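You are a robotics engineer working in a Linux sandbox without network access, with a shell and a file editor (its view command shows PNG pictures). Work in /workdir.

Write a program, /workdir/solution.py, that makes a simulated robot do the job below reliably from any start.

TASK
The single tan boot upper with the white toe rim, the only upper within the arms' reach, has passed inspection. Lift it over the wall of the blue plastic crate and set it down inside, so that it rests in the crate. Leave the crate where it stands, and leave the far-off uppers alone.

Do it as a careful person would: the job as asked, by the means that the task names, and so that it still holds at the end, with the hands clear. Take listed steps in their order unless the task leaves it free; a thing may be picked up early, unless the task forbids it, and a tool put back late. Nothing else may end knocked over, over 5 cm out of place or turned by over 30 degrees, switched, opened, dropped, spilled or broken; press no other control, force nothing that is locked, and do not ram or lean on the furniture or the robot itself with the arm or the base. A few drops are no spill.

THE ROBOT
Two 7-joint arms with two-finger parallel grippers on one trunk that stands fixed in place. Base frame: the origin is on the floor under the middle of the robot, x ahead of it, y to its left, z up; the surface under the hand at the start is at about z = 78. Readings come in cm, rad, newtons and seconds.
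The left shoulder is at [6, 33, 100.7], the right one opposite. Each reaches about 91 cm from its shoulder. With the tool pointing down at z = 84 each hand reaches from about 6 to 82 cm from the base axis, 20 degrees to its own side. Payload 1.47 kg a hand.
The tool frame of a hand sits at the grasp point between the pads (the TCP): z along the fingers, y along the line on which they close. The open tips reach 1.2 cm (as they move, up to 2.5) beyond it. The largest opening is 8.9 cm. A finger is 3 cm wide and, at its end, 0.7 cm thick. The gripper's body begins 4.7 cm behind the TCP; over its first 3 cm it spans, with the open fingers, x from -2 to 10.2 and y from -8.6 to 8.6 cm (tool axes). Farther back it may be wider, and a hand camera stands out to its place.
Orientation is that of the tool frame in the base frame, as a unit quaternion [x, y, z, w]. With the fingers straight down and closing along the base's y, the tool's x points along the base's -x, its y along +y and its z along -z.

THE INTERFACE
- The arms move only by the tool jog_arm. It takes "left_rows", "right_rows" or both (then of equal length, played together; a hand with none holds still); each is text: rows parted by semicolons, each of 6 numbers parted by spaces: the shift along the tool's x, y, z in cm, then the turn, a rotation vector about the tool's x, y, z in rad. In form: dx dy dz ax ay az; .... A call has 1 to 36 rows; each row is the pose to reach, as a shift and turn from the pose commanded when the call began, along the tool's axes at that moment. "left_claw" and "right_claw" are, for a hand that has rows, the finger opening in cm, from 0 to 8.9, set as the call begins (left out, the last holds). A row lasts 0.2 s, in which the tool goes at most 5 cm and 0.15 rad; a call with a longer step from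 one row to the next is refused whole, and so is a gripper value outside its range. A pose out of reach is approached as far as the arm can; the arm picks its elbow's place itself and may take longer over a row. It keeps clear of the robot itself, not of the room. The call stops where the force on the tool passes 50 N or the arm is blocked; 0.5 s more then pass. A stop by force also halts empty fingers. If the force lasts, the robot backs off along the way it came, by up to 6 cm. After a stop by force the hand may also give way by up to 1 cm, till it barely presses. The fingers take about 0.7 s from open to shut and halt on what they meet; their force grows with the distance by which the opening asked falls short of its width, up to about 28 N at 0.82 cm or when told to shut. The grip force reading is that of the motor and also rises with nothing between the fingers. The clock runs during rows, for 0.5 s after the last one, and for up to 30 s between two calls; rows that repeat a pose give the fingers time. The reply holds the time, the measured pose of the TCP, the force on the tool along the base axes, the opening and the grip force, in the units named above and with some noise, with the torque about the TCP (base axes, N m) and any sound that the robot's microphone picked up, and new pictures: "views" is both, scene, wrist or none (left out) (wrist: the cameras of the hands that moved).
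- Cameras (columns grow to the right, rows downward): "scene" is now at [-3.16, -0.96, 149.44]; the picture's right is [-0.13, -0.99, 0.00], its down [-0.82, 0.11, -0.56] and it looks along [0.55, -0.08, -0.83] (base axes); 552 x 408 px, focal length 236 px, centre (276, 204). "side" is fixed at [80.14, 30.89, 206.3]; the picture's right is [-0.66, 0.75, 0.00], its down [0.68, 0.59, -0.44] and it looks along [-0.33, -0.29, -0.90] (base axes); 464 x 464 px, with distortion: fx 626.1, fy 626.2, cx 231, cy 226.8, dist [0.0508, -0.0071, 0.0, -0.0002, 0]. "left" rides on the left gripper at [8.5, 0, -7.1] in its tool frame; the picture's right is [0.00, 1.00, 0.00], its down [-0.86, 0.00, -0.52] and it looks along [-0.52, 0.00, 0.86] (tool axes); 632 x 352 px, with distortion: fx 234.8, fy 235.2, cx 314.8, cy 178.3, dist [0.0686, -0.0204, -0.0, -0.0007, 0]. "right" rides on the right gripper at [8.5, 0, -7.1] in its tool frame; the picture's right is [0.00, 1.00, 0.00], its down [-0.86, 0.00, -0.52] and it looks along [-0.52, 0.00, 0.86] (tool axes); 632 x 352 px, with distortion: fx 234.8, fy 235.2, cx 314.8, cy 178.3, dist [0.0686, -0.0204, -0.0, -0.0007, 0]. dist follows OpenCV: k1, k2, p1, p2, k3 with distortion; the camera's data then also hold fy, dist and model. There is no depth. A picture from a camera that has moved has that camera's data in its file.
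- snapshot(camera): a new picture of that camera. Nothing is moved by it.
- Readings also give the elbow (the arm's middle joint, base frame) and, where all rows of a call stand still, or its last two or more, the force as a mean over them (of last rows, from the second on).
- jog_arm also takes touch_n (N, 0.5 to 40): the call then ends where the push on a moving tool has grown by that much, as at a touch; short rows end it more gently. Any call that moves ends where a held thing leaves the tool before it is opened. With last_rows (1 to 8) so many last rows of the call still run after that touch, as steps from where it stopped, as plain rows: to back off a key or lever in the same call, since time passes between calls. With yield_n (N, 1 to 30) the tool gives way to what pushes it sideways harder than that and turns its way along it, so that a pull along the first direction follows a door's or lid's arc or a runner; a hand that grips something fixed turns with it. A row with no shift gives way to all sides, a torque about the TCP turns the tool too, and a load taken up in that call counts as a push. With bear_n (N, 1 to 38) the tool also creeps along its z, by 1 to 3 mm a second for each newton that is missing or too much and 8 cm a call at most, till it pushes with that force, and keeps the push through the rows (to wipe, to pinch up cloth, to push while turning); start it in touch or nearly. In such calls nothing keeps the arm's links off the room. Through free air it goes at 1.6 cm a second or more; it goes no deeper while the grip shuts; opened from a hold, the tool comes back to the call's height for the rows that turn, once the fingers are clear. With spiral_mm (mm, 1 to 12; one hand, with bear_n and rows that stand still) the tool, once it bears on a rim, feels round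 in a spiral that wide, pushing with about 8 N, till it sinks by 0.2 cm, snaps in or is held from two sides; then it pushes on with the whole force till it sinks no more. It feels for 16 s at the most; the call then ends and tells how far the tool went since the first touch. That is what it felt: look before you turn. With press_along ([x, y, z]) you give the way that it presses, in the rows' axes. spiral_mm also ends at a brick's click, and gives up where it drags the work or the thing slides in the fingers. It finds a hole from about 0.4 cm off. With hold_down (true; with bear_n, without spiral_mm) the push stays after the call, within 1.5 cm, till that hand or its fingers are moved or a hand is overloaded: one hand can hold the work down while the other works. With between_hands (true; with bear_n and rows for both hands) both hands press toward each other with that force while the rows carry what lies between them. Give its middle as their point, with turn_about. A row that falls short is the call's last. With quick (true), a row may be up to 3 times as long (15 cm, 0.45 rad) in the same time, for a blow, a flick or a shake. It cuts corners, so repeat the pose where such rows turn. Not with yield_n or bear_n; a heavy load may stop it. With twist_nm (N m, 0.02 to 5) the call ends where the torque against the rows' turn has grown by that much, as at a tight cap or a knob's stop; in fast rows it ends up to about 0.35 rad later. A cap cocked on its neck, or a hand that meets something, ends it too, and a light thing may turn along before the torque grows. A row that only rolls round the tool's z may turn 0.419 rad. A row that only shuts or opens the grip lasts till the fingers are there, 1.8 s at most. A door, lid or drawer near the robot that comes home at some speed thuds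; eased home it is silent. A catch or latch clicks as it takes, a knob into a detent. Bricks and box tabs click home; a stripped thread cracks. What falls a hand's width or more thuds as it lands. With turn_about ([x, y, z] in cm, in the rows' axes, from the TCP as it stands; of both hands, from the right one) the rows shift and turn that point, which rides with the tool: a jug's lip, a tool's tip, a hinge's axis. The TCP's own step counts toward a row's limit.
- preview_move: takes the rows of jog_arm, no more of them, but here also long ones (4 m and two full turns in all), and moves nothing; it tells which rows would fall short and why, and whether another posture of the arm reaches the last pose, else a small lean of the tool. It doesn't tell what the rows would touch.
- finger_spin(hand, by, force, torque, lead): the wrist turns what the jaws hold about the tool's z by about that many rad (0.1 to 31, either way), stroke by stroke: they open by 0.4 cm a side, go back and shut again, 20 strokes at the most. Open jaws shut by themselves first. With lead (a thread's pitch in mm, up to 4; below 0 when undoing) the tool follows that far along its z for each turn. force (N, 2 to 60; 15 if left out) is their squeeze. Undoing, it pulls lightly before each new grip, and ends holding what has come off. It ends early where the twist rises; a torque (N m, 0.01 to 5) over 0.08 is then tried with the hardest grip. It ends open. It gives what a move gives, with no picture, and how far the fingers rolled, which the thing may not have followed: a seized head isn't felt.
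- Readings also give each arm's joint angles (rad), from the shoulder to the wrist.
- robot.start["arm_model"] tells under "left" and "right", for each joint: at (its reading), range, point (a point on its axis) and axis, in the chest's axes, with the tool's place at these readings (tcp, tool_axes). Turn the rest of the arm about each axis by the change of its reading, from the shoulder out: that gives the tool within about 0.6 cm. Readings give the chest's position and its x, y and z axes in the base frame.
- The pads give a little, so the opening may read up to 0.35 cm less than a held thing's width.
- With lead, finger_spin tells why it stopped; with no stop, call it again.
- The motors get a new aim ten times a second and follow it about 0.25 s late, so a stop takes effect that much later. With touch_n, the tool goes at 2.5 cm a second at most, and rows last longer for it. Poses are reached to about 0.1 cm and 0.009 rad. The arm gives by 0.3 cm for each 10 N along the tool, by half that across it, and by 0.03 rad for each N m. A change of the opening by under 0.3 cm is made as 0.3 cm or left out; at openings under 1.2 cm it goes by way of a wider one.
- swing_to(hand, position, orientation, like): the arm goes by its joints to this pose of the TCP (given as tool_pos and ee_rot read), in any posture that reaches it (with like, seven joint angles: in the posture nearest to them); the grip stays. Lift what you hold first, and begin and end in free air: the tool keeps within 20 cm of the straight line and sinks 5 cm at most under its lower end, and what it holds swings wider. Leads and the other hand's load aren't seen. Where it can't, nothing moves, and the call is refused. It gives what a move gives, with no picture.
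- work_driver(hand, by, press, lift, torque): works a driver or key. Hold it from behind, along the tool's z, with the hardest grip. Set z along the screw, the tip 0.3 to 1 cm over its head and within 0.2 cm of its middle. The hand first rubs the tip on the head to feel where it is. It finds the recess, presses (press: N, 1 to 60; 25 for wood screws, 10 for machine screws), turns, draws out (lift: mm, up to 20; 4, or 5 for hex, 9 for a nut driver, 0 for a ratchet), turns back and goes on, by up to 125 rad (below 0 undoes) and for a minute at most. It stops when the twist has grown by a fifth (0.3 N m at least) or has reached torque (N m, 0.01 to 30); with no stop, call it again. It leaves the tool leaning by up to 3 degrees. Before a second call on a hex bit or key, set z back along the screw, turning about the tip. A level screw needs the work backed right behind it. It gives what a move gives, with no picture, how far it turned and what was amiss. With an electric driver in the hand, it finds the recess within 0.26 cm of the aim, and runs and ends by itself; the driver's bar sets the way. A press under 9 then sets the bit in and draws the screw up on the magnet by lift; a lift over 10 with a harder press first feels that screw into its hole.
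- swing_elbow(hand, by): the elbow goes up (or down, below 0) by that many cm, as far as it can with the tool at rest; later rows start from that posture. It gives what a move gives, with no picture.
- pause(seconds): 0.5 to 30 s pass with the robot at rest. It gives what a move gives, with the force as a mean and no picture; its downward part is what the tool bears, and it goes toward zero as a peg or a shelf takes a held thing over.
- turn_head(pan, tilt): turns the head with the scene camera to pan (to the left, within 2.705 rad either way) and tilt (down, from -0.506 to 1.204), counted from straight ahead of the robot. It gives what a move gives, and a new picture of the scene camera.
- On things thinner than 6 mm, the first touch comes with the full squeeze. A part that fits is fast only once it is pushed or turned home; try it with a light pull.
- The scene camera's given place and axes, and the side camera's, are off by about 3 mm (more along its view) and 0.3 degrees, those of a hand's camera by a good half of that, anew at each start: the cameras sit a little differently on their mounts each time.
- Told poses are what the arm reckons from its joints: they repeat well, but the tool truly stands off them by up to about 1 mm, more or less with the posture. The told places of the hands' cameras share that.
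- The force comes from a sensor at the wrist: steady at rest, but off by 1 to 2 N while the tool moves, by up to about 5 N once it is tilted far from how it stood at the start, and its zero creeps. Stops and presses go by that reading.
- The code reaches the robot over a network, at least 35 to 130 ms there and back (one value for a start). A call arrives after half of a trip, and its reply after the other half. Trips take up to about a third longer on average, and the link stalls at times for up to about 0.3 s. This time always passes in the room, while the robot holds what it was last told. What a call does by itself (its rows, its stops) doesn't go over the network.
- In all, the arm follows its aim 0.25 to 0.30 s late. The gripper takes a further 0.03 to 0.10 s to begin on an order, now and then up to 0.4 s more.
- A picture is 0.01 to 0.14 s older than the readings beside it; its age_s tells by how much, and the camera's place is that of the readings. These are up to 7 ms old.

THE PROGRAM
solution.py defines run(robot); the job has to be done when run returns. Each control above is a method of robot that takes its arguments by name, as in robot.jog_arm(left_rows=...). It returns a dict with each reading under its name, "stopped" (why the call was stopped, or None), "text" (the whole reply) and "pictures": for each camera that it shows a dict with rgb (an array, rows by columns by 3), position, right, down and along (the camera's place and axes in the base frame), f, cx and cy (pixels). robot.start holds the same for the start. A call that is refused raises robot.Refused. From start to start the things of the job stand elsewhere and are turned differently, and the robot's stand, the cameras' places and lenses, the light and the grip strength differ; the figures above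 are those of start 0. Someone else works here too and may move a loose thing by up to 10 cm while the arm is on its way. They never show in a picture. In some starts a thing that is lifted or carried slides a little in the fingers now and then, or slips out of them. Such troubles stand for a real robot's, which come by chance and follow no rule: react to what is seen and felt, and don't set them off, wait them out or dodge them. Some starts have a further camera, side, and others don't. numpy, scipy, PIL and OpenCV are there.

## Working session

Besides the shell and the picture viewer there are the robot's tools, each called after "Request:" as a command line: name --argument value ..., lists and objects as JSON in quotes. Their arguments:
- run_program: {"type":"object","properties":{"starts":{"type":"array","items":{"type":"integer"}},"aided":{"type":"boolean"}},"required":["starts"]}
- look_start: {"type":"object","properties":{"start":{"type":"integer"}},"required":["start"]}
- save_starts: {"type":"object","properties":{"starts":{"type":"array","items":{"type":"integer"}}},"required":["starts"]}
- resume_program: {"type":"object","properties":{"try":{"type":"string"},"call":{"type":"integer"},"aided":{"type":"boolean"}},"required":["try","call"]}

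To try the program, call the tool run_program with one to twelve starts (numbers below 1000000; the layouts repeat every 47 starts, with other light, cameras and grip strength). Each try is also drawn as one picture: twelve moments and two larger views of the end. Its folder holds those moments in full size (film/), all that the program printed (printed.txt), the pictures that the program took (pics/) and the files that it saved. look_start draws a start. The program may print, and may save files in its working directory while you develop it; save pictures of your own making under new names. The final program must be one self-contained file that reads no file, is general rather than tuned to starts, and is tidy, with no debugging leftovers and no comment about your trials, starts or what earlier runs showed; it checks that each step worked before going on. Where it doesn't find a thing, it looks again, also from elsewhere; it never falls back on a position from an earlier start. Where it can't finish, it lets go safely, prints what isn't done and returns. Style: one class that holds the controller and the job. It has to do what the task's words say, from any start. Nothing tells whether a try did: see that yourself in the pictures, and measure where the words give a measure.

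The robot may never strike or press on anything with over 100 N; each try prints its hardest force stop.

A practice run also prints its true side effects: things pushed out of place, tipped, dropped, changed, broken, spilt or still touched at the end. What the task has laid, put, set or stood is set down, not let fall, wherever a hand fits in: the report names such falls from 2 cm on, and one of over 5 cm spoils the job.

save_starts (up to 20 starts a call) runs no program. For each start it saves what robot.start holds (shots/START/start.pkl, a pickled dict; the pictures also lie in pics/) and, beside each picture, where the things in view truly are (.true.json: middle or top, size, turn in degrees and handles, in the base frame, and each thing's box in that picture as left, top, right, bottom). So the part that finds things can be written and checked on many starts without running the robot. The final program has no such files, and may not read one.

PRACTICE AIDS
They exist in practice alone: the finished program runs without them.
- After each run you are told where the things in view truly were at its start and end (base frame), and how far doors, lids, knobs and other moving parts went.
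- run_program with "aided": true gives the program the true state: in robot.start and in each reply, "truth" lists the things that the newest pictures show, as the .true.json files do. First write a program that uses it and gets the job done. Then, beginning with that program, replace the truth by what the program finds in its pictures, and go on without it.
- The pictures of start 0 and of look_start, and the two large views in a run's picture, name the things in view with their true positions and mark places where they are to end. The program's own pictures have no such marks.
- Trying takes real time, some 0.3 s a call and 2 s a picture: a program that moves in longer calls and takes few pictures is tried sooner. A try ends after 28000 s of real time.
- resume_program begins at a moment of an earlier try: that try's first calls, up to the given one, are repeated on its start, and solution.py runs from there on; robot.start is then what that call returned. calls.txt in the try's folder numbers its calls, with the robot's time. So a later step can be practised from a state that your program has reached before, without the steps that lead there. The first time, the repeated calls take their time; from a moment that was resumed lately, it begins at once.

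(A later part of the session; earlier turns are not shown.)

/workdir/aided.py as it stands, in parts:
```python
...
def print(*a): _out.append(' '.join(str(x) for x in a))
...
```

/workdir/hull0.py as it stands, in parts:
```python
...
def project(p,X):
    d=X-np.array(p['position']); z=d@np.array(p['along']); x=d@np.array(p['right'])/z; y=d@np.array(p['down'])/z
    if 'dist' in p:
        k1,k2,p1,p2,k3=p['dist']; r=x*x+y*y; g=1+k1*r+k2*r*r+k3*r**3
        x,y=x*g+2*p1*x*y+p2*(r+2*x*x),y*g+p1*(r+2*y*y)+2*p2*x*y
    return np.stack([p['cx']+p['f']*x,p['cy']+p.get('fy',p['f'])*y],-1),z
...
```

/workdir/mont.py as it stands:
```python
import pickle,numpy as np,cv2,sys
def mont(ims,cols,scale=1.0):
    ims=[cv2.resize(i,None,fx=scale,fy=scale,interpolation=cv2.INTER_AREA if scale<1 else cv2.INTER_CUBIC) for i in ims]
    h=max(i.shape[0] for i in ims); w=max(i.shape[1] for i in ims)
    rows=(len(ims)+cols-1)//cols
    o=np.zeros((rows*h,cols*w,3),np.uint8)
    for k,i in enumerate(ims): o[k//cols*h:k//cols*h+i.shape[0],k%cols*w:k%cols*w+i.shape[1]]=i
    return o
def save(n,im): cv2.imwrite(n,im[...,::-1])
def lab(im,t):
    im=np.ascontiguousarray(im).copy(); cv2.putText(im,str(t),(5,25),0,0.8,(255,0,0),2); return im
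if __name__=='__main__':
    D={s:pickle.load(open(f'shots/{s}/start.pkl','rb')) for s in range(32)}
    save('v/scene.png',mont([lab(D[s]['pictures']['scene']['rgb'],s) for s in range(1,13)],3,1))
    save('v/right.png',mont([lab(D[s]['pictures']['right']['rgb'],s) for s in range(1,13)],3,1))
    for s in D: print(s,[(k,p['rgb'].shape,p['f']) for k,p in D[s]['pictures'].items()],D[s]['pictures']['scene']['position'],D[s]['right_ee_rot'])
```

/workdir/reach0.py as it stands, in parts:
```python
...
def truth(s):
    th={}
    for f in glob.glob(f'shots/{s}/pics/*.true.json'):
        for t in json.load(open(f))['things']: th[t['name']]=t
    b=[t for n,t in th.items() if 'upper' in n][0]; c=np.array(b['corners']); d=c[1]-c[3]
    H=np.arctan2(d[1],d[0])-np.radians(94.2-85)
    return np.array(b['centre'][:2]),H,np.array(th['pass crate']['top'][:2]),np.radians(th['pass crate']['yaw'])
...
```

Request:
run_program --starts '[2,5,9,11,14,17,21,26]' --aided true

```text
start 2: the program ran to its end; ended at 49 s after 35 calls; force stops 0; side effects: none; picture: runs/006_start2/film.png
truly, at the start (base frame, cm): single boot upper from beside the counter middle [48.8, -30.3, 84.6]; pass crate top [73.9, 15.7, 79.2], turned -169.0 degrees; count key middle [66.9, -22.1, 83.1], slid to -0.0 (shut 0.0, open 0.5); zero key middle [67.0, -24.1, 83.1], slid to -0.0 (shut 0.0, open 0.5); tally counter middle [67.0, -22.9, 80.4], turned -87.0 degrees
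truly, at the end (base frame, cm): single boot upper from beside the counter middle [66.4, -13.9, 83.4]; pass crate top [73.9, 15.7, 79.2], turned -169.0 degrees; count key middle [66.9, -22.1, 83.1], slid to -0.0 (shut 0.0, open 0.5); zero key middle [67.0, -24.1, 83.1], slid to -0.0 (shut 0.0, open 0.5); tally counter middle [67.0, -22.9, 80.4], turned -87.0 degrees; detector test card middle [68.5, -32.8, 78.2], turned -81.0 degrees
truly, parts that move: count key slides from 0 (shut) to 5 (open) mm: -0 at the start, -0 to -0 on the way, -0 at the end; zero key slides from 0 (shut) to 5 (open) mm: -0 at the start, -0 to -0 on the way, -0 at the end; detector power key slides from 0 (shut) to 2 (open) mm: -0 at the start, -0 to -0 on the way, -0 at the end

start 5: the program ran to its end; ended at 46 s after 35 calls; force stops 0; side effects: none; picture: runs/006_start5/film.png
truly, at the start (base frame, cm): single boot upper from beside the counter middle [44.1, -28.5, 84.6]; pass crate top [71.6, 20.7, 79.2], turned 68.0 degrees; zero key middle [62.8, -23.9, 83.1], slid to -0.0 (shut 0.0, open 0.5); count key middle [62.9, -21.9, 83.1], slid to -0.0 (shut 0.0, open 0.5); plastic crate middle [71.6, 20.7, 86.5], turned 68.0 degrees; tally counter middle [62.9, -22.7, 80.4], turned -92.0 degrees; detector test card middle [63.5, -32.7, 78.2], turned -86.0 degrees; suede brush middle [61.0, -47.2, 79.4], turned -84.0 degrees
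truly, at the end (base frame, cm): single boot upper from beside the counter middle [46.5, -8.3, 82.8]; pass crate top [71.6, 20.7, 79.2], turned 68.0 degrees; count key middle [62.9, -21.9, 83.1], slid to -0.0 (shut 0.0, open 0.5); tally counter middle [62.9, -22.7, 80.4], turned -92.0 degrees
truly, parts that move: zero key slides from 0 (shut) to 5 (open) mm: -0 at the start, -0 to -0 on the way, -0 at the end; count key slides from 0 (shut) to 5 (open) mm: -0 at the start, -0 to -0 on the way, -0 at the end; detector power key slides from 0 (shut) to 2 (open) mm: -0 at the start, -0 to -0 on the way, -0 at the end

start 9: the program ran to its end; ended at 54 s after 35 calls; force stops 0; side effects: none; picture: runs/006_start9/film.png
truly, at the start (base frame, cm): single boot upper from beside the counter middle [52.4, -26.8, 84.6]; pass crate top [68.8, 9.7, 79.2], turned -31.0 degrees; plastic crate middle [68.8, 9.7, 86.5], turned -31.0 degrees; zero key middle [70.8, -21.3, 83.1], slid to -0.0 (shut 0.0, open 0.5); count key middle [70.8, -19.3, 83.1], slid to -0.0 (shut 0.0, open 0.5); tally counter middle [70.8, -20.1, 80.4], turned -89.0 degrees; detector test card middle [71.9, -30.0, 78.2], turned -83.0 degrees
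truly, at the end (base frame, cm): single boot upper from beside the counter middle [63.2, 17.6, 84.0]; pass crate top [68.8, 9.7, 79.2], turned -31.0 degrees; plastic crate middle [68.8, 9.7, 86.5], turned -31.0 degrees
truly, parts that move: zero key slides from 0 (shut) to 5 (open) mm: -0 at the start, -0 to -0 on the way, -0 at the end; count key slides from 0 (shut) to 5 (open) mm: -0 at the start, -0 to -0 on the way, -0 at the end; detector power key slides from 0 (shut) to 2 (open) mm: -0 at the start, -0 to -0 on the way, -0 at the end

start 11: the program ran to its end; ended at 51 s after 35 calls; force stops 0; side effects: none; picture: runs/006_start11/film.png
truly, at the start (base frame, cm): single boot upper from beside the counter middle [56.5, -20.1, 84.6]; pass crate top [57.5, 26.8, 79.2], turned 95.0 degrees; plastic crate middle [57.5, 26.8, 86.5], turned 95.0 degrees; zero key middle [74.3, -12.8, 83.1], slid to -0.0 (shut 0.0, open 0.5); count key middle [74.1, -10.8, 83.1], slid to -0.0 (shut 0.0, open 0.5); tally counter middle [74.1, -11.6, 80.4], turned -84.0 degrees; detector test card middle [76.3, -21.4, 78.2], turned -78.0 degrees
truly, at the end (base frame, cm): single boot upper from beside the counter middle [63.7, -7.8, 83.1]; pass crate top [57.5, 26.8, 79.2], turned 95.0 degrees; count key middle [74.1, -10.9, 83.1], slid to -0.0 (shut 0.0, open 0.5); zero key middle [74.3, -12.9, 83.1], slid to -0.0 (shut 0.0, open 0.5); tally counter middle [74.2, -11.7, 80.4], turned -83.0 degrees
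truly, parts that move: zero key slides from 0 (shut) to 5 (open) mm: -0 at the start, -0 to -0 on the way, -0 at the end; count key slides from 0 (shut) to 5 (open) mm: -0 at the start, -0 to -0 on the way, -0 at the end; detector power key slides from 0 (shut) to 2 (open) mm: -0 at the start, -0 to -0 on the way, -0 at the end

start 14: the program ran to its end; ended at 50 s after 35 calls; force stops 0; side effects: upper e on the floor; picture: runs/006_start14/film.png
truly, at the start (base frame, cm): single boot upper from beside the counter middle [44.8, -36.2, 84.6]; pass crate top [67.5, 1.7, 79.2], turned 125.0 degrees; count key middle [64.1, -31.0, 83.1], slid to -0.0 (shut 0.0, open 0.5); zero key middle [63.8, -33.0, 83.1], slid to -0.0 (shut 0.0, open 0.5); plastic crate middle [67.5, 1.7, 86.5], turned 125.0 degrees; tally counter middle [64.0, -31.8, 80.4], turned -96.0 degrees; detector test card middle [63.8, -41.9, 78.2], turned -90.0 degrees
truly, at the end (base frame, cm): single boot upper from beside the counter middle [33.0, -25.5, 6.6]; pass crate top [67.5, 1.7, 79.2], turned 125.0 degrees
truly, parts that move: count key slides from 0 (shut) to 5 (open) mm: -0 at the start, -0 to -0 on the way, -0 at the end; zero key slides from 0 (shut) to 5 (open) mm: -0 at the start, -0 to -0 on the way, -0 at the end; detector power key slides from 0 (shut) to 2 (open) mm: -0 at the start, -0 to -0 on the way, -0 at the end

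start 17: the program ran to its end; ended at 53 s after 35 calls; force stops 0; side effects: none; picture: runs/006_start17/film.png
truly, at the start (base frame, cm): single boot upper from beside the counter middle [44.6, -29.8, 84.6]; pass crate top [67.1, 23.3, 79.2], turned -42.0 degrees; count key middle [63.3, -22.8, 83.1], slid to -0.0 (shut 0.0, open 0.5); zero key middle [63.2, -24.8, 83.1], slid to -0.0 (shut 0.0, open 0.5); tally counter middle [63.2, -23.6, 80.4], turned -91.0 degrees; detector test card middle [64.0, -33.6, 78.2], turned -85.0 degrees; suede brush middle [61.8, -48.1, 79.4], turned -83.0 degrees; plastic crate middle [67.1, 23.3, 86.5], turned -42.0 degrees
truly, at the end (base frame, cm): single boot upper from beside the counter middle [51.7, -0.5, 84.6]; pass crate top [67.1, 23.3, 79.2], turned -42.0 degrees
truly, parts that move: count key slides from 0 (shut) to 5 (open) mm: -0 at the start, -0 to -0 on the way, -0 at the end; zero key slides from 0 (shut) to 5 (open) mm: -0 at the start, -0 to -0 on the way, -0 at the end; detector power key slides from 0 (shut) to 2 (open) mm: -0 at the start, -0 to -0 on the way, -0 at the end

start 21: the program ran to its end; ended at 56 s after 35 calls; force stops 0; side effects: none; picture: runs/006_start21/film.png
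truly, at the start (base frame, cm): single boot upper from beside the counter middle [46.3, -32.7, 84.6]; pass crate top [62.3, 22.7, 79.2], turned 157.0 degrees; plastic crate middle [62.3, 22.7, 86.5], turned 157.0 degrees; count key middle [65.3, -26.9, 83.1], slid to -0.0 (shut 0.0, open 0.5); zero key middle [65.2, -28.9, 83.1], slid to -0.0 (shut 0.0, open 0.5); tally counter middle [65.3, -27.7, 80.4], turned -95.0 degrees; detector test card middle [65.5, -37.7, 78.2], turned -89.0 degrees
truly, at the end (base frame, cm): single boot upper from beside the counter middle [45.6, -3.3, 82.8]; pass crate top [62.3, 22.7, 79.2], turned 157.0 degrees
truly, parts that move: count key slides from 0 (shut) to 5 (open) mm: -0 at the start, -0 to -0 on the way, -0 at the end; zero key slides from 0 (shut) to 5 (open) mm: -0 at the start, -0 to -0 on the way, -0 at the end; detector power key slides from 0 (shut) to 2 (open) mm: -0 at the start, -0 to -0 on the way, -0 at the end

start 26: the program ran to its end; ended at 52 s after 35 calls; force stops 0; side effects: none; picture: runs/006_start26/film.png
truly, at the start (base frame, cm): single boot upper from beside the counter middle [48.7, -26.0, 84.6]; pass crate top [48.6, 21.9, 79.2], turned 2.0 degrees; detector test card middle [68.5, -27.2, 78.2], turned -77.0 degrees; zero key middle [66.5, -18.6, 83.1], slid to -0.0 (shut 0.0, open 0.5); suede brush middle [68.1, -41.9, 79.4], turned -75.0 degrees; count key middle [66.3, -16.6, 83.1], slid to -0.0 (shut 0.0, open 0.5); tally counter middle [66.3, -17.4, 80.4], turned -83.0 degrees; detector power key middle [78.8, -51.2, 82.9], slid to -0.0 (shut 0.0, open 0.2); needle detector middle [88.9, -34.0, 82.1], turned -83.0 degrees; eraser middle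 [70.1, -54.7, 78.6], turned -13.0 degrees; plastic crate middle [48.6, 21.9, 86.5], turned 2.0 degrees
truly, at the end (base frame, cm): single boot upper from beside the counter middle [49.5, -9.4, 83.4]; pass crate top [48.6, 21.9, 79.2], turned 2.0 degrees; count key middle [66.3, -16.6, 83.1], slid to -0.0 (shut 0.0, open 0.5); zero key middle [66.5, -18.6, 83.1], slid to -0.0 (shut 0.0, open 0.5); tally counter middle [66.3, -17.4, 80.4], turned -83.0 degrees
truly, parts that move: zero key slides from 0 (shut) to 5 (open) mm: -0 at the start, -0 to -0 on the way, -0 at the end; count key slides from 0 (shut) to 5 (open) mm: -0 at the start, -0 to -0 on the way, -0 at the end; detector power key slides from 0 (shut) to 2 (open) mm: -0 at the start, -0 to -0 on the way, -0 at the end
```

```bash
cd /workdir; cat > crops.py <<'E'
import pickle,sys,glob
from mont import *
from hull0 import project
ims=[]
for d in sys.argv[2:]:
    L=pickle.load(open(d+'/log.pkl','rb'))
    c=None
    for t,cam,p,r in L:
        for x in r.get('truth',[]):
            if 'upper' in x['name']: c=np.array(x['centre']); tz=x['top_z']
    for t,cam,p,r in L:
        if t+'_'+cam in sys.argv[1].split(',') or t in sys.argv[1].split(','):
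            uv,z=project(p,c); h=int(p['f']*21/z)
            im=cv2.getRectSubPix(np.ascontiguousarray(p['rgb']),(2*h,2*h),tuple(float(v) for v in uv))
            ims.append(lab(cv2.resize(im,(230,230),interpolation=2),d.split('start')[1]+' %.0f'%tz))
save('v/log.png',mont(ims,6))
E
python3 crops.py after_scene,near runs/006_start{2,5,9,11,17,21,26}; grep -h "drop at" runs/006*/log.txt
```

```text
drop at 0.4586289189792299
drop at 0.5107967313714901
drop at 0.5752335067889811
drop at 0.588158147551468
drop at 0.6836212305436575
drop at 0.6739467575588655
drop at 0.6103498617345194
drop at 0.6899342933820336
```

View /workdir/v/log.png

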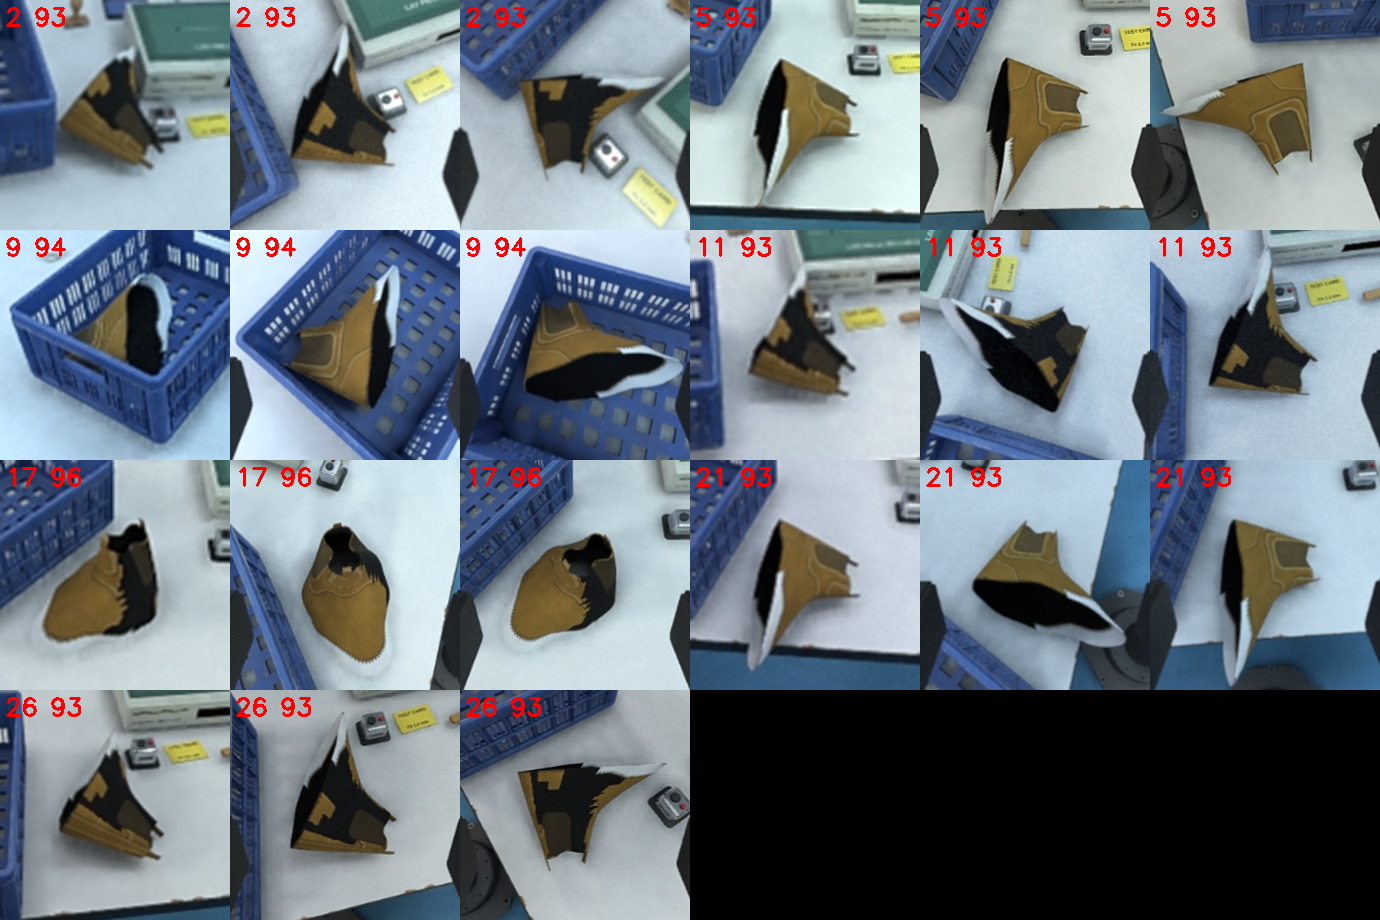

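```bash
cd /workdir; cat > col.py <<'E'
import pickle,glob
from mont import *
from hull0 import project
from reach0 import truth
def norm(rgb):
    im=cv2.GaussianBlur(rgb.astype(np.float32),(0,0),0.7); lo=im.min(2)
    w=im[lo>=np.percentile(lo,88)].mean(0)
    return im/w,w
if __name__=='__main__':
  for s in range(0,32,2):
    d=pickle.load(open(f'shots/{s}/start.pkl','rb')); b,H,cc,cy=truth(s)
    for c in ('scene','right'):
        p=d['pictures'][c]; n,w=norm(p['rgb'])
        def at(X):
            uv,z=project(p,np.array(X,float)); u,v=np.round(uv).astype(int)
            if 1<=u<n.shape[1]-1 and 1<=v<n.shape[0]-1: return n[v-1:v+2,u-1:u+2].mean((0,1))
            return np.zeros(3)
        f=np.array([np.cos(H),np.sin(H)]); l=np.array([-f[1],f[0]])
        r,g,bl=n.transpose(2,0,1); blue=(bl>1.35*r)&(bl>0.15)
        hue=((g-r)/(bl-r+1e-6))[blue]
        print(s,c[:2],w.round(),'tan',at([*(b+9*f),81.5]).round(2),'blk',at([*(b+6*l),83]).round(2),np.histogram(hue,np.arange(0,.91,.1))[0]//100)
E
python3 col.py
```

```text
0 sc [199. 217. 226.] tan [0.56 0.42 0.2 ] blk [0.07 0.07 0.08] [  0   0  44  42  16 251  57   0   0]
0 ri [197. 212. 218.] tan [0.58 0.42 0.2 ] blk [0.08 0.08 0.08] [  0   2 231 178   2 122  17   0   0]
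2 sc [196. 215. 226.] tan [0.56 0.42 0.21] blk [0.07 0.07 0.08] [  0   0  14  28   7 237  18   0   0]
2 ri [214. 229. 237.] tan [0.55 0.41 0.2 ] blk [0.07 0.07 0.07] [  0   0 127 117  12 376 152   0   0]
4 sc [226. 235. 241.] tan [0.54 0.41 0.2 ] blk [0.08 0.08 0.08] [  0   0  28  28  15 286  45   0   0]
4 ri [216. 225. 232.] tan [0.55 0.41 0.2 ] blk [0.07 0.07 0.07] [  0   0 179  47   1 288  19   0   0]
6 sc [199. 220. 237.] tan [0.58 0.43 0.22] blk [0.06 0.06 0.07] [  0   0  42  32  12 277   5   0   0]
6 ri [211. 232. 247.] tan [0.56 0.41 0.2 ] blk [0.07 0.06 0.07] [ 0  2 22 20 19 57  3  0  0]
8 sc [173. 184. 189.] tan [0.57 0.43 0.2 ] blk [0.05 0.05 0.06] [  0   0  40  32   7 220 210   0   0]
8 ri [238. 246. 247.] tan [0.56 0.41 0.2 ] blk [0.07 0.07 0.07] [  0   1 147 101   7 316  73   0   0]
10 sc [202. 217. 227.] tan [0.45 0.34 0.16] blk [0.07 0.07 0.07] [  0   0  51  49  15 379 120   0   0]
10 ri [194. 211. 218.] tan [0.43 0.31 0.15] blk [0. 0. 0.] [  0   6 195 219   2  24  27   0   0]
12 sc [213. 217. 219.] tan [0.53 0.4  0.2 ] blk [0.07 0.07 0.08] [  0   0  50  29  10 275  62   0   0]
12 ri [209. 211. 213.] tan [0.55 0.4  0.19] blk [0.07 0.07 0.07] [  0   9 358  98   0 126   2   0   0]
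14 sc [205. 221. 223.] tan [0.53 0.4  0.19] blk [0.06 0.07 0.07] [  0   0  27  33   7 179 281   0   0]
14 ri [182. 201. 195.] tan [0.56 0.41 0.19] blk [0.06 0.06 0.06] [  0   0  93 276   0  38 266   0   0]
16 sc [250. 252. 254.] tan [0.57 0.43 0.23] blk [0.08 0.08 0.09] [  0   1 102  18  33 296   0   0   0]
16 ri [250. 254. 255.] tan [0.6  0.46 0.24] blk [0.09 0.09 0.1 ] [  0   0  43  82  50 209   6   0   0]
18 sc [170. 191. 203.] tan [0.5  0.38 0.18] blk [0.05 0.05 0.06] [  0   0   6  35   5 207 101   0   0]
18 ri [180. 186. 189.] tan [0.53 0.39 0.18] blk [0.06 0.06 0.06] [  0   0 140 110   1 306  72   0   0]
20 sc [234. 240. 243.] tan [0.58 0.44 0.22] blk [0.07 0.07 0.08] [  0   0  24  23  20 346   8   0   0]
20 ri [212. 228. 239.] tan [0.58 0.43 0.21] blk [0.07 0.07 0.08] [  0   0 109 103   9  69  13   0   0]
22 sc [240. 246. 245.] tan [0.57 0.43 0.21] blk [0.08 0.09 0.09] [  0   0  29  34  11 190 212   0   0]
22 ri [247. 254. 254.] tan [0.57 0.44 0.22] blk [0.08 0.08 0.08] [  0   0  63 179  25 231  55   0   0]
24 sc [237. 244. 247.] tan [0.55 0.42 0.21] blk [0.07 0.08 0.09] [  0   0  35  60   7 346 103   0   0]
24 ri [238. 249. 249.] tan [0.58 0.43 0.21] blk [0.08 0.08 0.08] [  0   0 131 166   1 269 116   0   0]
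26 sc [206. 211. 212.] tan [0.53 0.4  0.19] blk [0.06 0.06 0.07] [  0   0  79  67   4 258  33   0   0]
26 ri [184. 194. 197.] tan [0. 0. 0.] blk [0. 0. 0.] [ 0  0  0  1  7 27 32  0  0]
28 sc [198. 209. 213.] tan [0.54 0.41 0.2 ] blk [0.06 0.06 0.07] [  0   0  27  28   7 337 173   0   0]
28 ri [203. 214. 219.] tan [0.56 0.41 0.2 ] blk [0.07 0.07 0.07] [  0   0 133 182   3 153  64   0   0]
30 sc [196. 211. 220.] tan [0.55 0.41 0.2 ] blk [0.06 0.06 0.07] [  0   0  39  30  11 202  40   0   0]
30 ri [253. 255. 255.] tan [0.54 0.42 0.21] blk [0.07 0.07 0.07] [  0   0 117 262  25 231   4   0   0]
```

```bash
cd /workdir; cat > vis.py <<'E'
import numpy as np, cv2, pickle, glob
from scipy.spatial.transform import Rotation
UP=np.array([0,0,1.])
SHOULDER = {"left": np.array([6.0, 33.0, 100.7]), "right": np.array([6.0, -33.0, 100.7])}
def yawed(a): return Rotation.from_rotvec([0,0,a]).as_matrix()
def project(view,P):
    d=(P-view['at'])@view['axes']; z=np.maximum(d[...,2:],2.0)
    return d[...,:2]/z*view['f']+view['centre']
def paint(mask,uv,val=1):
    cv2.fillConvexPoly(mask,cv2.convexHull(np.round(np.clip(uv,-1500,1500)*16).astype(np.int32)),val,cv2.LINE_8,4)
def read(name,pic,reading):
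    rgb=pic['rgb']; f=pic['f']; K=np.array([[f,0,pic['cx']],[0,pic.get('fy',f),pic['cy']],[0,0,1]])
    im=cv2.GaussianBlur(rgb.astype(np.float32),(0,0),0.7); lo=im.min(2)
    im/=im[lo>=np.percentile(lo,88)].mean(0)
    im=np.dstack([im,np.ones(lo.shape,np.float32)])
    if 'dist' in pic: im=cv2.undistort(im,K,np.array(pic['dist'],float))
    r,g,b,seen=im.transpose(2,0,1); seen=seen>0.99
    v=dict(name=name,at=np.array(pic['position'],float),axes=np.column_stack([pic['right'],pic['down'],pic['along']]),f=np.diag(K)[:2],centre=K[:2,2],im=im[...,:3])
    v['tan']=seen&(r>0.13)&(r<0.72)&(b<0.62*r)&(g>0.6*r)&(g<0.9*r)
    v['blue']=seen&(b>0.14)&(b>1.45*r)&(g-r<0.45*(b-r))
    v['dark']=seen&~v['tan']&~v['blue']&(im[...,:3].max(2)<0.3)&(b<1.45*r+0.03)
    hid=(~seen).astype(np.uint8)
    if name!='scene': hid[205:]|=v['dark'][205:]
    for h in SHOULDER:
        if h==name: continue
        tcp=np.array(reading[h+'_tool_pos']); z=Rotation.from_quat(reading[h+'_ee_rot']).as_matrix()[:,2]
        J=[SHOULDER[h],np.array(reading[h+'_elbow']),tcp-27*z,tcp-6*z]
        for a,c in zip(J,J[1:]):
            for p in np.linspace(a,c,9):
                depth=(p-v['at'])@v['axes'][:,2]
                if depth>10: cv2.circle(hid,tuple(int(x) for x in project(v,p)),int(7*f/depth),1,-1)
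    v['hidden']=hid>0
    return v
def evidence(v,crate=None):
    e=np.where(v['dark'],0.4,-1.0).astype(np.float32)
    if crate is not None:
        m=np.zeros(e.shape,np.uint8); paint(m,project(v,crate)); e[(m>0)&~v['dark']]=-0.25
    e[v['hidden']]=0; e[v['tan']]=1
    return e
def cover(v,e,pieces):
    uv=project(v,pieces); lo=np.maximum(np.floor(uv.min((0,1))),0).astype(int); hi=np.minimum(np.ceil(uv.max((0,1)))+1,e.shape[::-1]).astype(int)
    if (hi<=lo).any(): return 0.0
    m=np.zeros((hi-lo)[::-1],np.uint8)
    for p in uv-lo: paint(m,p)
    win=e[lo[1]:hi[1],lo[0]:hi[0]]
    return cv2.mean(win,m)[0]*cv2.countNonZero(m)
def climb(score,x,steps,rounds=4):
    x=np.array(x,float); steps=np.array(steps,float); best=score(x)
    for _ in range(rounds):
        for _ in range(12):
            before=best
            for d in np.diag(steps)[steps>0]:
                for sg in (1,-1):
                    s=score(x+sg*d)
                    if s>best: best,x=s,x+sg*d; break
            if best==before: break
        steps/=2
    return best,x
TH=np.linspace(0,2*np.pi,20,endpoint=False)
def rings(T):
    c,s=np.cos(TH),np.sin(TH)
    return np.array([np.c_[w+np.where(c>0,fr-w,w-bk)*c,vc+hf*s*(1-tp*abs(c)),z+0*c] for z,bk,w,fr,vc,hf,tp in T])
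def pieces(Rg): return np.concatenate([Rg[:-1],Rg[1:]],1)
def box(cx,cy,yaw,top=(20,15),bot=(19.5,14.5),zs=(78,95)):
    q=np.array([[1,1],[1,-1],[-1,-1],[-1,1]]); P=np.vstack([np.c_[q*bot,[zs[0]]*4],np.c_[q*top,[zs[1]]*4]])
    return P@yawed(yaw).T+[cx,cy,0]
def load(d):
    out={}; tb=tc=None
    for t,c,p,r in pickle.load(open(d+'/log.pkl','rb')):
        for x in r.get('truth',[]):
            if 'upper' in x['name']: tb=x
            if x['name']=='pass crate': tc=x
        o=out.setdefault(t,dict(raw=[])); o['raw'].append((c,p,r)); o['tb']=tb; o['tc']=tc
    return out
def show(v,e=None,pcs=(),at=None,size=230,half=20):
    im=(np.clip(v['im'],0,1)*255).astype(np.uint8) if e is None else np.dstack([((e+1)*127).astype(np.uint8)]*3)
    c=project(v,at); h=v['f'][0]*half/max((at-v['at'])@v['axes'][:,2],15); k=size/2/h
    im=cv2.warpAffine(im,np.array([[k,0,size/2-k*c[0]],[0,k,size/2-k*c[1]]]),(size,size))
    for P in pcs:
        m=np.zeros((size,size),np.uint8)
        for p in (project(v,P)-c)*k+size/2: paint(m,p)
        cv2.drawContours(im,cv2.findContours(m,0,1)[0],-1,(255,0,255),1)
    return im
E
cat > fitshape.py <<'E'
from vis import *
from mont import *
import time
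T=np.array([[0,-8.1,1,15.4,0,8.7,.25],[2.5,-7.7,1,14,0,7.5,.25],[5,-7.2,0.5,10.5,0,6.2,.2],[8,-6.5,0,6.5,0,5,.1],[11.5,-5.7,0,5,0,3.8,0],[15.2,-4.8,0,4.8,0,2.7,-.3]])
sets=[]
for d in sorted(glob.glob('runs/00[56]_*')):
    L=load(d); c=np.array(L['survey']['tb']['corners']); dd=c[1]-c[3]; H=np.arctan2(dd[1],dd[0])-np.radians(9.2)
    tc=L['survey']['tc']; cr=box(*tc['top'][:2],np.radians(tc['yaw']))
    g=np.r_[L['survey']['tb']['centre'][:2],78]+yawed(H)@[-1.1,0.3,0]
    V=[read(*x) for t in ('survey','view1','view2') for x in L[t]['raw']]
    sets.append(dict(V=[(v,evidence(v,cr)) for v in V],x=np.r_[g,0,0,0],R=yawed(H),free=[.3,.3,0,0,0,.02],d=d,g=g,H=H))
    if 'near' in L and d.split('start')[1] not in ('14','17','9'):
        V=[read(*x) for t in ('after','near') for x in L[t]['raw']]
        sets.append(dict(V=[(v,evidence(v,cr)) for v in V],x=None,c=np.array(L['near']['tb']['centre']),free=[.5,.5,.5,.04,.04,.04],d=d))
def world(S,P,x): return P@(Rotation.from_rotvec(x[3:]).as_matrix()@S['R']).T+x[:3]
def sc(S,P,x):
    W=world(S,P,x); c=W.mean((0,1))
    return sum(cover(v,e,W)*(np.linalg.norm(c-v['at'])/v['f'][0])**2*min(1,40/np.linalg.norm(c-v['at'])) for v,e in S['V'])/len(S['V'])
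P=pieces(rings(T))
for S in sets:
    if S['x'] is None:
        o=[]
        for side in (1,-1):
            for a in np.arange(0,6.28,.3):
                S['R']=yawed(a)@Rotation.from_rotvec([side*1.95,0,0]).as_matrix()
                x=np.r_[S['c']-S['R']@[1.1,0,6.6],0,0,0]; o.append((sc(S,P,x),x,S['R']))
        _,S['x'],S['R']=max(o,key=lambda t:t[0])
for it in range(3):
    P=pieces(rings(T))
    for S in sets: S['s'],S['x']=climb(lambda x:sc(S,P,x),S['x'],np.array(S['free'])*(2 if it==0 else 1),3)
    st=np.tile([0,.3,.6,.3,.2,.2,.06],(6,1)); st[-1]=[.3,.3,0,.3,.2,.2,.1]; st[0,0]=.2
    def tot(t):
        P=pieces(rings(t.reshape(6,7))); return sum(sc(S,P,S['x']) for S in sets)/len(sets)-0.3*(np.diff(t.reshape(6,7)[:,[2,4,6]]*[.5,2,5],2,axis=0)**2).sum()
    b,t=climb(tot,T.ravel(),st.ravel(),2 if it==2 else 1); T=t.reshape(6,7); print(b); print(T.round(2),flush=True)
ims=[]
for S in sets:
    R=Rotation.from_rotvec(S['x'][3:]).as_matrix()@S['R']; P=pieces(rings(T)); W=world(S,P,S['x'])
    print(S['d'],round(S['s']),(((S['x'][:3]-S['g'])@yawed(S['H'])).round(2),round(np.degrees(S['x'][5]),1)) if 'g' in S else (R[2].round(2),W[...,2].min().round(1),S['x'][2].round(1)))
for S in sets[:1]+sets[7:11:1]:
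    W=world(S,P,S['x']); ims+=[show(v,None,[W],W.mean((0,1)),200) for v,e in (S['V']*2)[:7]]
save('v/log.png',mont(ims,7)); np.save('T.npy',T)
E
time python3 fitshape.py
```

```text
Traceback (most recent call last):
  File "/workdir/fitshape.py", line 10, in <module>
    V=[read(*x) for t in ('survey','view1','view2') for x in L[t]['raw']]
       ~~~~^^^^
  File "/workdir/vis.py", line 26, in read
    tcp=np.array(reading[h+'_tool_pos']); z=Rotation.from_quat(reading[h+'_ee_rot']).as_matrix()[:,2]
                 ~~~~~~~^^^^^^^^^^^^^^^
KeyError: 'left_tool_pos'

real	0m0.445s
user	0m0.534s
sys	0m0.056s
```

View /workdir/v/log.png

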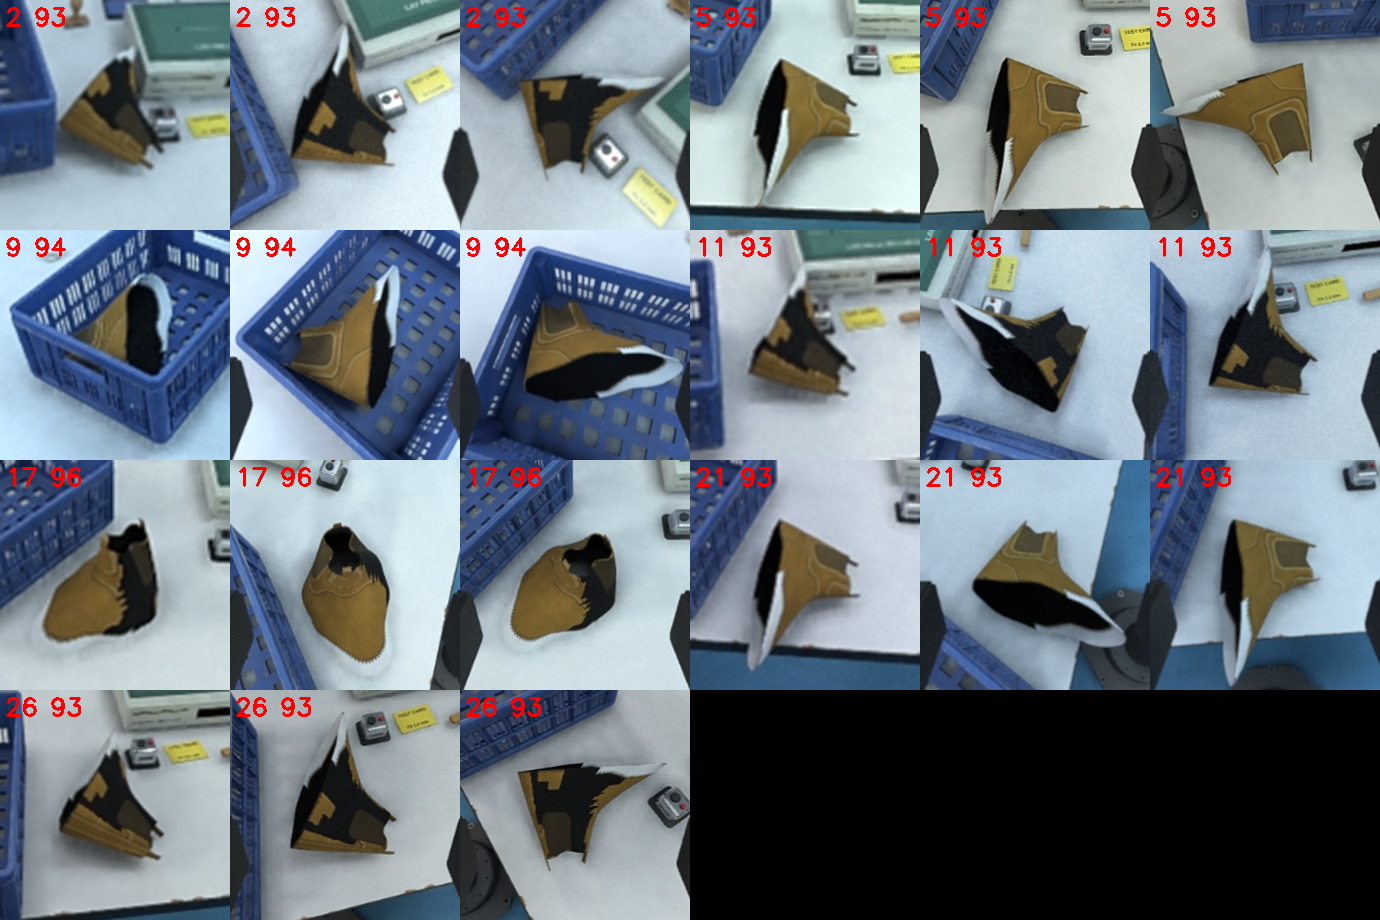

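```bash
cd /workdir; python3 - <<'E'
s=open('vis.py').read()
s=s.replace("""        o=out.setdefault(t,dict(raw=[])); o['raw'].append((c,p,r)); o['tb']=tb; o['tc']=tc
""","""        o=out.setdefault(t,dict(raw=[])); o['raw'].append((c,p,r)); o['tb']=tb; o['tc']=tc
    st={}
    for t,o in out.items():
        for c,p,r in o['raw']:
            if c=='scene': continue
            C=np.column_stack([p['right'],p['down'],p['along']]); Ct=np.array([[0,1,0],[-.856,0,-.517],[-.517,0,.856]]).T
            R=C@Ct.T; tcp=np.array(p['position'])-R@[8.5,0,-7.1]; w=tcp-27*R[:,2]; d=np.linalg.norm(w-SHOULDER[c])
            st.update({c+'_tool_pos':tcp,c+'_ee_rot':Rotation.from_matrix(R).as_quat(),c+'_elbow':(w*.45+SHOULDER[c]*.55)+UP*np.sqrt(max(0,32**2-d*d/4))})
        for c,p,r in o['raw']:
            for k in st: r.setdefault(k,st[k])
""")
open('vis.py','w').write(s)
E
time python3 fitshape.py
```

```text
93.07845859477283
[[ 0.8  -8.1   1.   11.8   0.    8.5   0.31]
 [ 2.5  -7.7   1.6  14.6   0.2   7.9   0.19]
 [ 5.   -7.2   1.1   9.6   0.    6.2   0.14]
 [ 8.   -6.5   0.6   5.9   0.    4.4   0.04]
 [11.5  -5.1   0.    4.4   0.2   3.   -0.06]
 [14.   -5.1   0.    3.    0.4   2.5  -0.2 ]]
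95.20576815675999
[[ 0.6  -8.1   0.4   8.8   0.2   8.3   0.31]
 [ 2.5  -7.7   1.   14.9   0.2   8.1   0.25]
 [ 5.   -7.2   1.1   9.6   0.    6.    0.14]
 [ 8.   -6.5   0.6   5.9   0.    4.4   0.04]
 [11.5  -5.1   0.    4.1   0.2   2.8  -0.06]
 [14.   -5.1   0.    3.    0.4   2.5  -0.2 ]]
95.74423731296098
[[ 0.6  -8.1   0.7   8.5   0.1   8.3   0.28]
 [ 2.5  -7.7   1.3  14.9   0.1   8.1   0.25]
 [ 5.   -7.2   1.1  10.05  0.1   6.1   0.17]
 [ 8.   -6.5   0.6   5.6   0.1   4.4   0.04]
 [11.5  -5.1   0.3   3.95  0.2   2.9  -0.09]
 [14.   -5.25  0.    3.    0.4   2.4  -0.25]]
runs/005_start1 99 (array([ 0.37, -0.64,  0.  ]), np.float64(-4.9))
runs/005_start20 102 (array([ 0.33, -0.18,  0.  ]), np.float64(-6.9))
runs/005_start3 115 (array([ 0.22, -0.58,  0.  ]), np.float64(-4.9))
runs/005_start31 123 (array([ 0.34, -0.47,  0.  ]), np.float64(-4.6))
runs/005_start7 122 (array([ 0.38, -0.67,  0.  ]), np.float64(-5.7))
runs/005_start8 119 (array([ 0.54, -0.59,  0.  ]), np.float64(-3.4))
runs/006_start11 97 (array([ 0.57, -0.56,  0.  ]), np.float64(-3.4))
runs/006_start11 34 (array([-0.03,  0.96, -0.28]), np.float64(75.9), np.float64(84.3))
runs/006_start14 101 (array([ 0.64, -0.66,  0.  ]), np.float64(-6.9))
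runs/006_start17 117 (array([ 0.46, -0.19,  0.  ]), np.float64(-6.9))
runs/006_start2 91 (array([ 0.15, -0.53,  0.  ]), np.float64(-7.2))
runs/006_start2 54 (array([-0.29,  0.87, -0.41]), np.float64(77.5), np.float64(86.2))
runs/006_start21 113 (array([ 0.07, -0.52,  0.  ]), np.float64(-3.7))
runs/006_start21 78 (array([ 0.19, -0.96, -0.22]), np.float64(75.5), np.float64(83.6))
runs/006_start26 103 (array([ 0.36, -0.32,  0.  ]), np.float64(-5.7))
runs/006_start26 59 (array([-0.12,  0.94, -0.31]), np.float64(76.5), np.float64(85.0))
runs/006_start5 104 (array([ 0.56, -0.4 ,  0.  ]), np.float64(-5.4))
runs/006_start5 103 (array([-0.03, -0.97, -0.26]), np.float64(76.1), np.float64(84.7))
runs/006_start9 87 (array([ 0.26, -0.89,  0.  ]), np.float64(-5.2))
real	0m41.877s
user	0m41.276s
sys	0m0.978s
```

View /workdir/v/log.png

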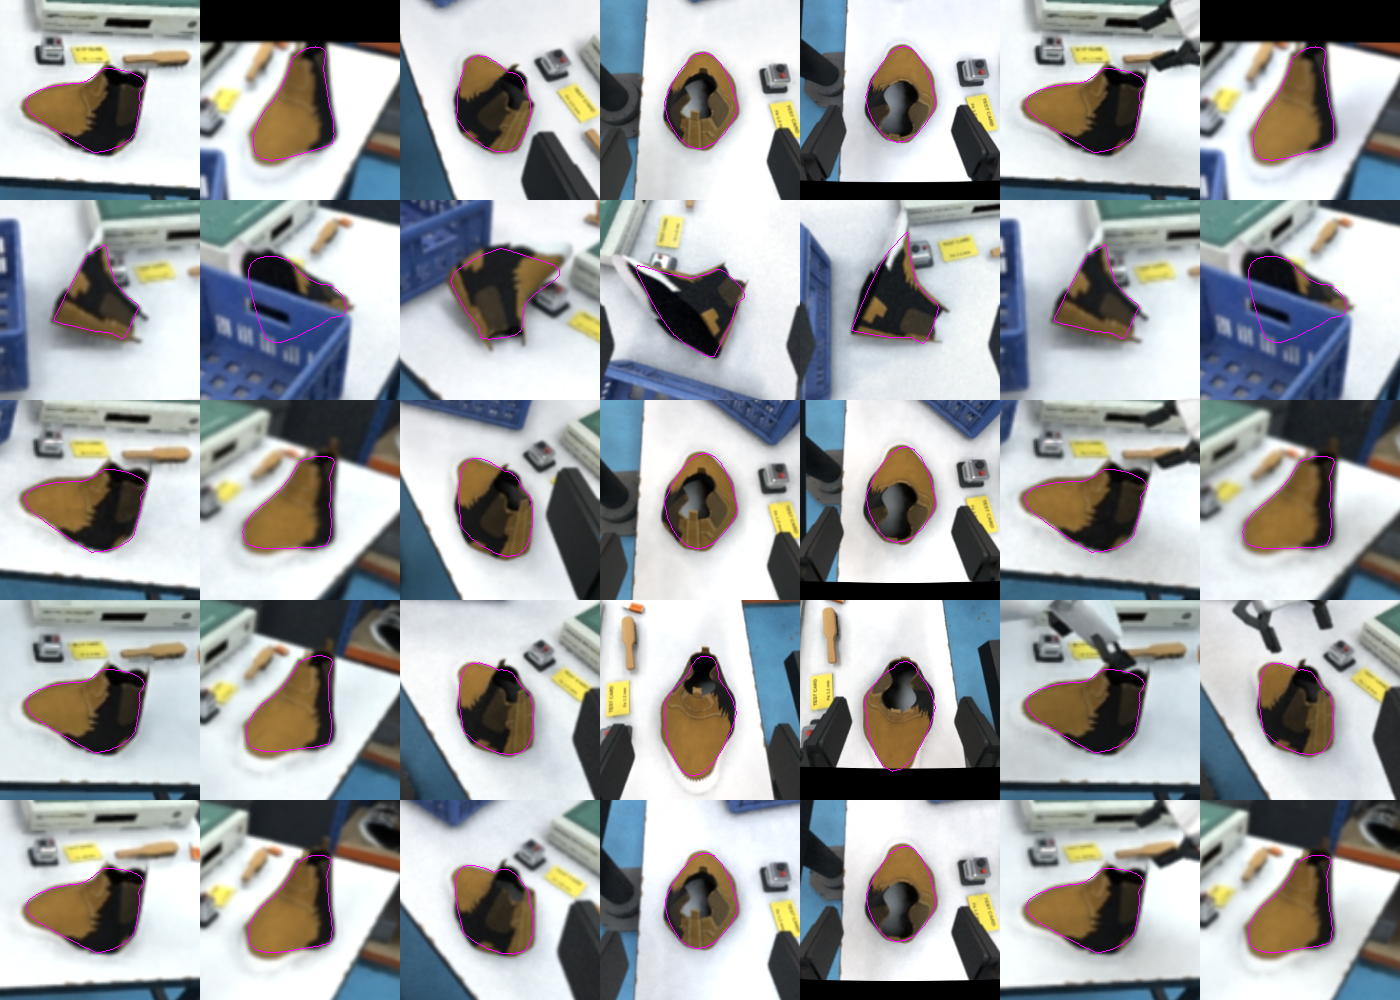

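```bash
cd /workdir; python3 - <<'E'
s=open('vis.py').read()
s=s.replace("""    hid=(~seen).astype(np.uint8)
""","""    fringe=cv2.dilate((v['tan']|v['dark']).astype(np.uint8),np.ones((3,3),np.uint8))>0
    v['dark']=fringe&seen&~v['tan']&~v['blue']&(im[...,:3].min(2)<0.75)
    hid=(~seen).astype(np.uint8)
""")
open('vis.py','w').write(s)
s=open('fitshape.py').read()
s=s.replace("def world(S,P,x): return P@(Rotation.from_rotvec(x[3:]).as_matrix()@S['R']).T+x[:3]","def world(S,P,x): return np.maximum(P@(Rotation.from_rotvec(x[3:]).as_matrix()@S['R']).T+x[:3],[-999,-999,78])")
s=s.replace("st[0,0]=.2","st[0,0]=0; st[0,3]=0; st[1,0]=0").replace("[[0,-8.1,1,15.4,0,8.7,.25],[2.5,-7.7,1,14,0,7.5,.25]","[[0.3,-8.1,1,11,0,8.7,.25],[2.2,-7.7,1,15,0,8.2,.25]")
open('fitshape.py','w').write(s)
E
python3 fitshape.py | tail -26
cat > fitcrate.py <<'E'
from vis import *
from mont import *
def ev(v):
    e=np.full(v['blue'].shape,-0.4,np.float32); e[v['tan']|v['dark']|v['hidden']]=-0.02; e[v['blue']]=1; return e
def sc(V,B):
    c=B.mean(0); return sum(cover(v,e,B[None])*(np.linalg.norm(c-v['at'])/v['f'][0])**2 for v,e in V)/len(V)
sets=[]
for d in sorted(glob.glob('runs/00[56]_*')):
    L=load(d)
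    for t in ('survey','over','end'):
        if t in L:
            tc=L[t]['tc']; V=[read(*x) for x in L[t]['raw']]; sets.append(([(v,ev(v)) for v in V],np.r_[tc['top'][:2],np.radians(tc['yaw'])],d,t))
b,p=climb(lambda p:sum(sc(V,box(*x,p[:2],p[2:4],p[4:])) for V,x,d,t in sets),[20,15,19.5,14.5,78,95],[.4]*6,3); print(p)
for V,x,d,t in sets:
    b,y=climb(lambda y:sc(V,box(*y,p[:2],p[2:4],p[4:])),x+[2,-2,.2],[2,2,.15],5); print(d[5:],t,round(b),(y-x)[:2].round(1),np.degrees(y-x)[2].round(1))
E
python3 fitcrate.py
```

```text
104.03302536693096
[[ 0.3  -8.1   0.4  11.    0.    8.3   0.25]
 [ 2.2  -7.7   1.   15.6   0.    8.4   0.25]
 [ 5.   -7.2   1.1  10.2   0.1   6.9   0.2 ]
 [ 8.   -6.5   0.6   6.2   0.2   5.2   0.1 ]
 [11.5  -5.25  0.    4.25  0.2   3.8  -0.03]
 [14.3  -5.7   0.    3.6   0.2   2.5  -0.2 ]]
runs/005_start1 108 (array([ 0.21, -0.5 ,  0.  ]), np.float64(-5.2))
runs/005_start20 111 (array([0.3 , 0.04, 0.  ]), np.float64(-6.0))
runs/005_start3 124 (array([ 0.03, -0.22,  0.  ]), np.float64(-6.0))
runs/005_start31 132 (array([ 0.06, -0.3 ,  0.  ]), np.float64(-4.0))
runs/005_start7 131 (array([ 0.23, -0.52,  0.  ]), np.float64(-5.4))
runs/005_start8 127 (array([ 0.38, -0.37,  0.  ]), np.float64(-4.6))
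runs/006_start11 106 (array([ 0.28, -0.39,  0.  ]), np.float64(-5.2))
runs/006_start11 41 (array([-0.12,  0.95, -0.3 ]), np.float64(78.0), np.float64(84.3))
runs/006_start14 111 (array([ 0.54, -0.52,  0.  ]), np.float64(-4.3))
runs/006_start17 125 (array([ 0.23, -0.06,  0.  ]), np.float64(-7.2))
runs/006_start2 100 (array([ 0.07, -0.38,  0.  ]), np.float64(-5.4))
runs/006_start2 59 (array([-0.13,  0.94, -0.32]), np.float64(78.0), np.float64(85.2))
runs/006_start21 120 (array([ 0.03, -0.22,  0.  ]), np.float64(-3.7))
runs/006_start21 87 (array([ 0.11, -0.97, -0.22]), np.float64(78.0), np.float64(83.9))
runs/006_start26 112 (array([ 0.28, -0.32,  0.  ]), np.float64(-4.3))
runs/006_start26 65 (array([-0.06,  0.95, -0.3 ]), np.float64(78.0), np.float64(84.8))
runs/006_start5 112 (array([ 0.39, -0.19,  0.  ]), np.float64(-5.4))
runs/006_start5 112 (array([-0.01, -0.96, -0.28]), np.float64(78.0), np.float64(84.5))
runs/006_start9 96 (array([ 0.18, -0.67,  0.  ]), np.float64(-5.7))
[20.6 15.6 17.8 10.3 69.6 94.2]
005_start1 survey 1420 [1.  0.5] 0.7
005_start1 over 986 [0.2 0.2] 0.7
005_start1 end 1156 [0.5 0.1] 0.7
005_start20 survey 1535 [1. 0.] -1.4
005_start20 over 1161 [ 0.2 -0.1] -0.4
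005_start20 end 1341 [ 0.2 -0.2] -0.4
005_start3 survey 1523 [ 1.  -0.4] -0.9
005_start3 over 1041 [0.5 0.2] -1.4
005_start3 end 1148 [0.2 0.2] -1.4
005_start31 survey 1528 [ 0.6 -0.2] 1.8
005_start31 over 891 [0.5 0.4] -2.5
005_start31 end 994 [0.2 0. ] -0.9
005_start7 survey 1372 [0.4 0.2] 0.7
005_start7 over 991 [0.1 0.6] 1.3
005_start7 end 1100 [0.1 0.5] 0.7
005_start8 survey 1454 [1.5 0.5] 2.9
005_start8 over 914 [0.  0.5] -2.0
005_start8 end 1073 [0.2 0.2] -1.4
006_start11 survey 1230 [0.1 0.5] 0.7
006_start14 survey 1116 [1.  0.8] 1.8
006_start17 survey 1234 [0.9 0.9] 1.8
006_start2 survey 1213 [2.4 0.5] 0.7
006_start21 survey 1191 [ 0.9 -0.1] 1.3
006_start26 survey 1257 [0.  0.9] 2.9
006_start5 survey 1173 [0.8 0.5] -1.4
006_start9 survey 1218 [1.6 0. ] -0.4
```

```bash
cd /workdir; cat > t1.py <<'E'
from vis import *
from mont import *
ims=[]
for d in ['runs/006_start2','runs/005_start8']:
    L=load(d); tc=L['survey']['tc']; B=box(*tc['top'][:2],np.radians(tc['yaw']))
    for x in L['survey']['raw']:
        v=read(*x); e=np.full(v['blue'].shape,-1,np.float32); e[v['tan']|v['dark']]=-0.3; e[v['hidden']]=0.2; e[v['blue']]=1
        ims+=[show(v,None,[B[None]],B.mean(0),260,36),show(v,e,[B[None]],B.mean(0),260,36)]
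save('v/log.png',mont(ims,6))
E
python3 t1.py
```

```text
(no output)
```

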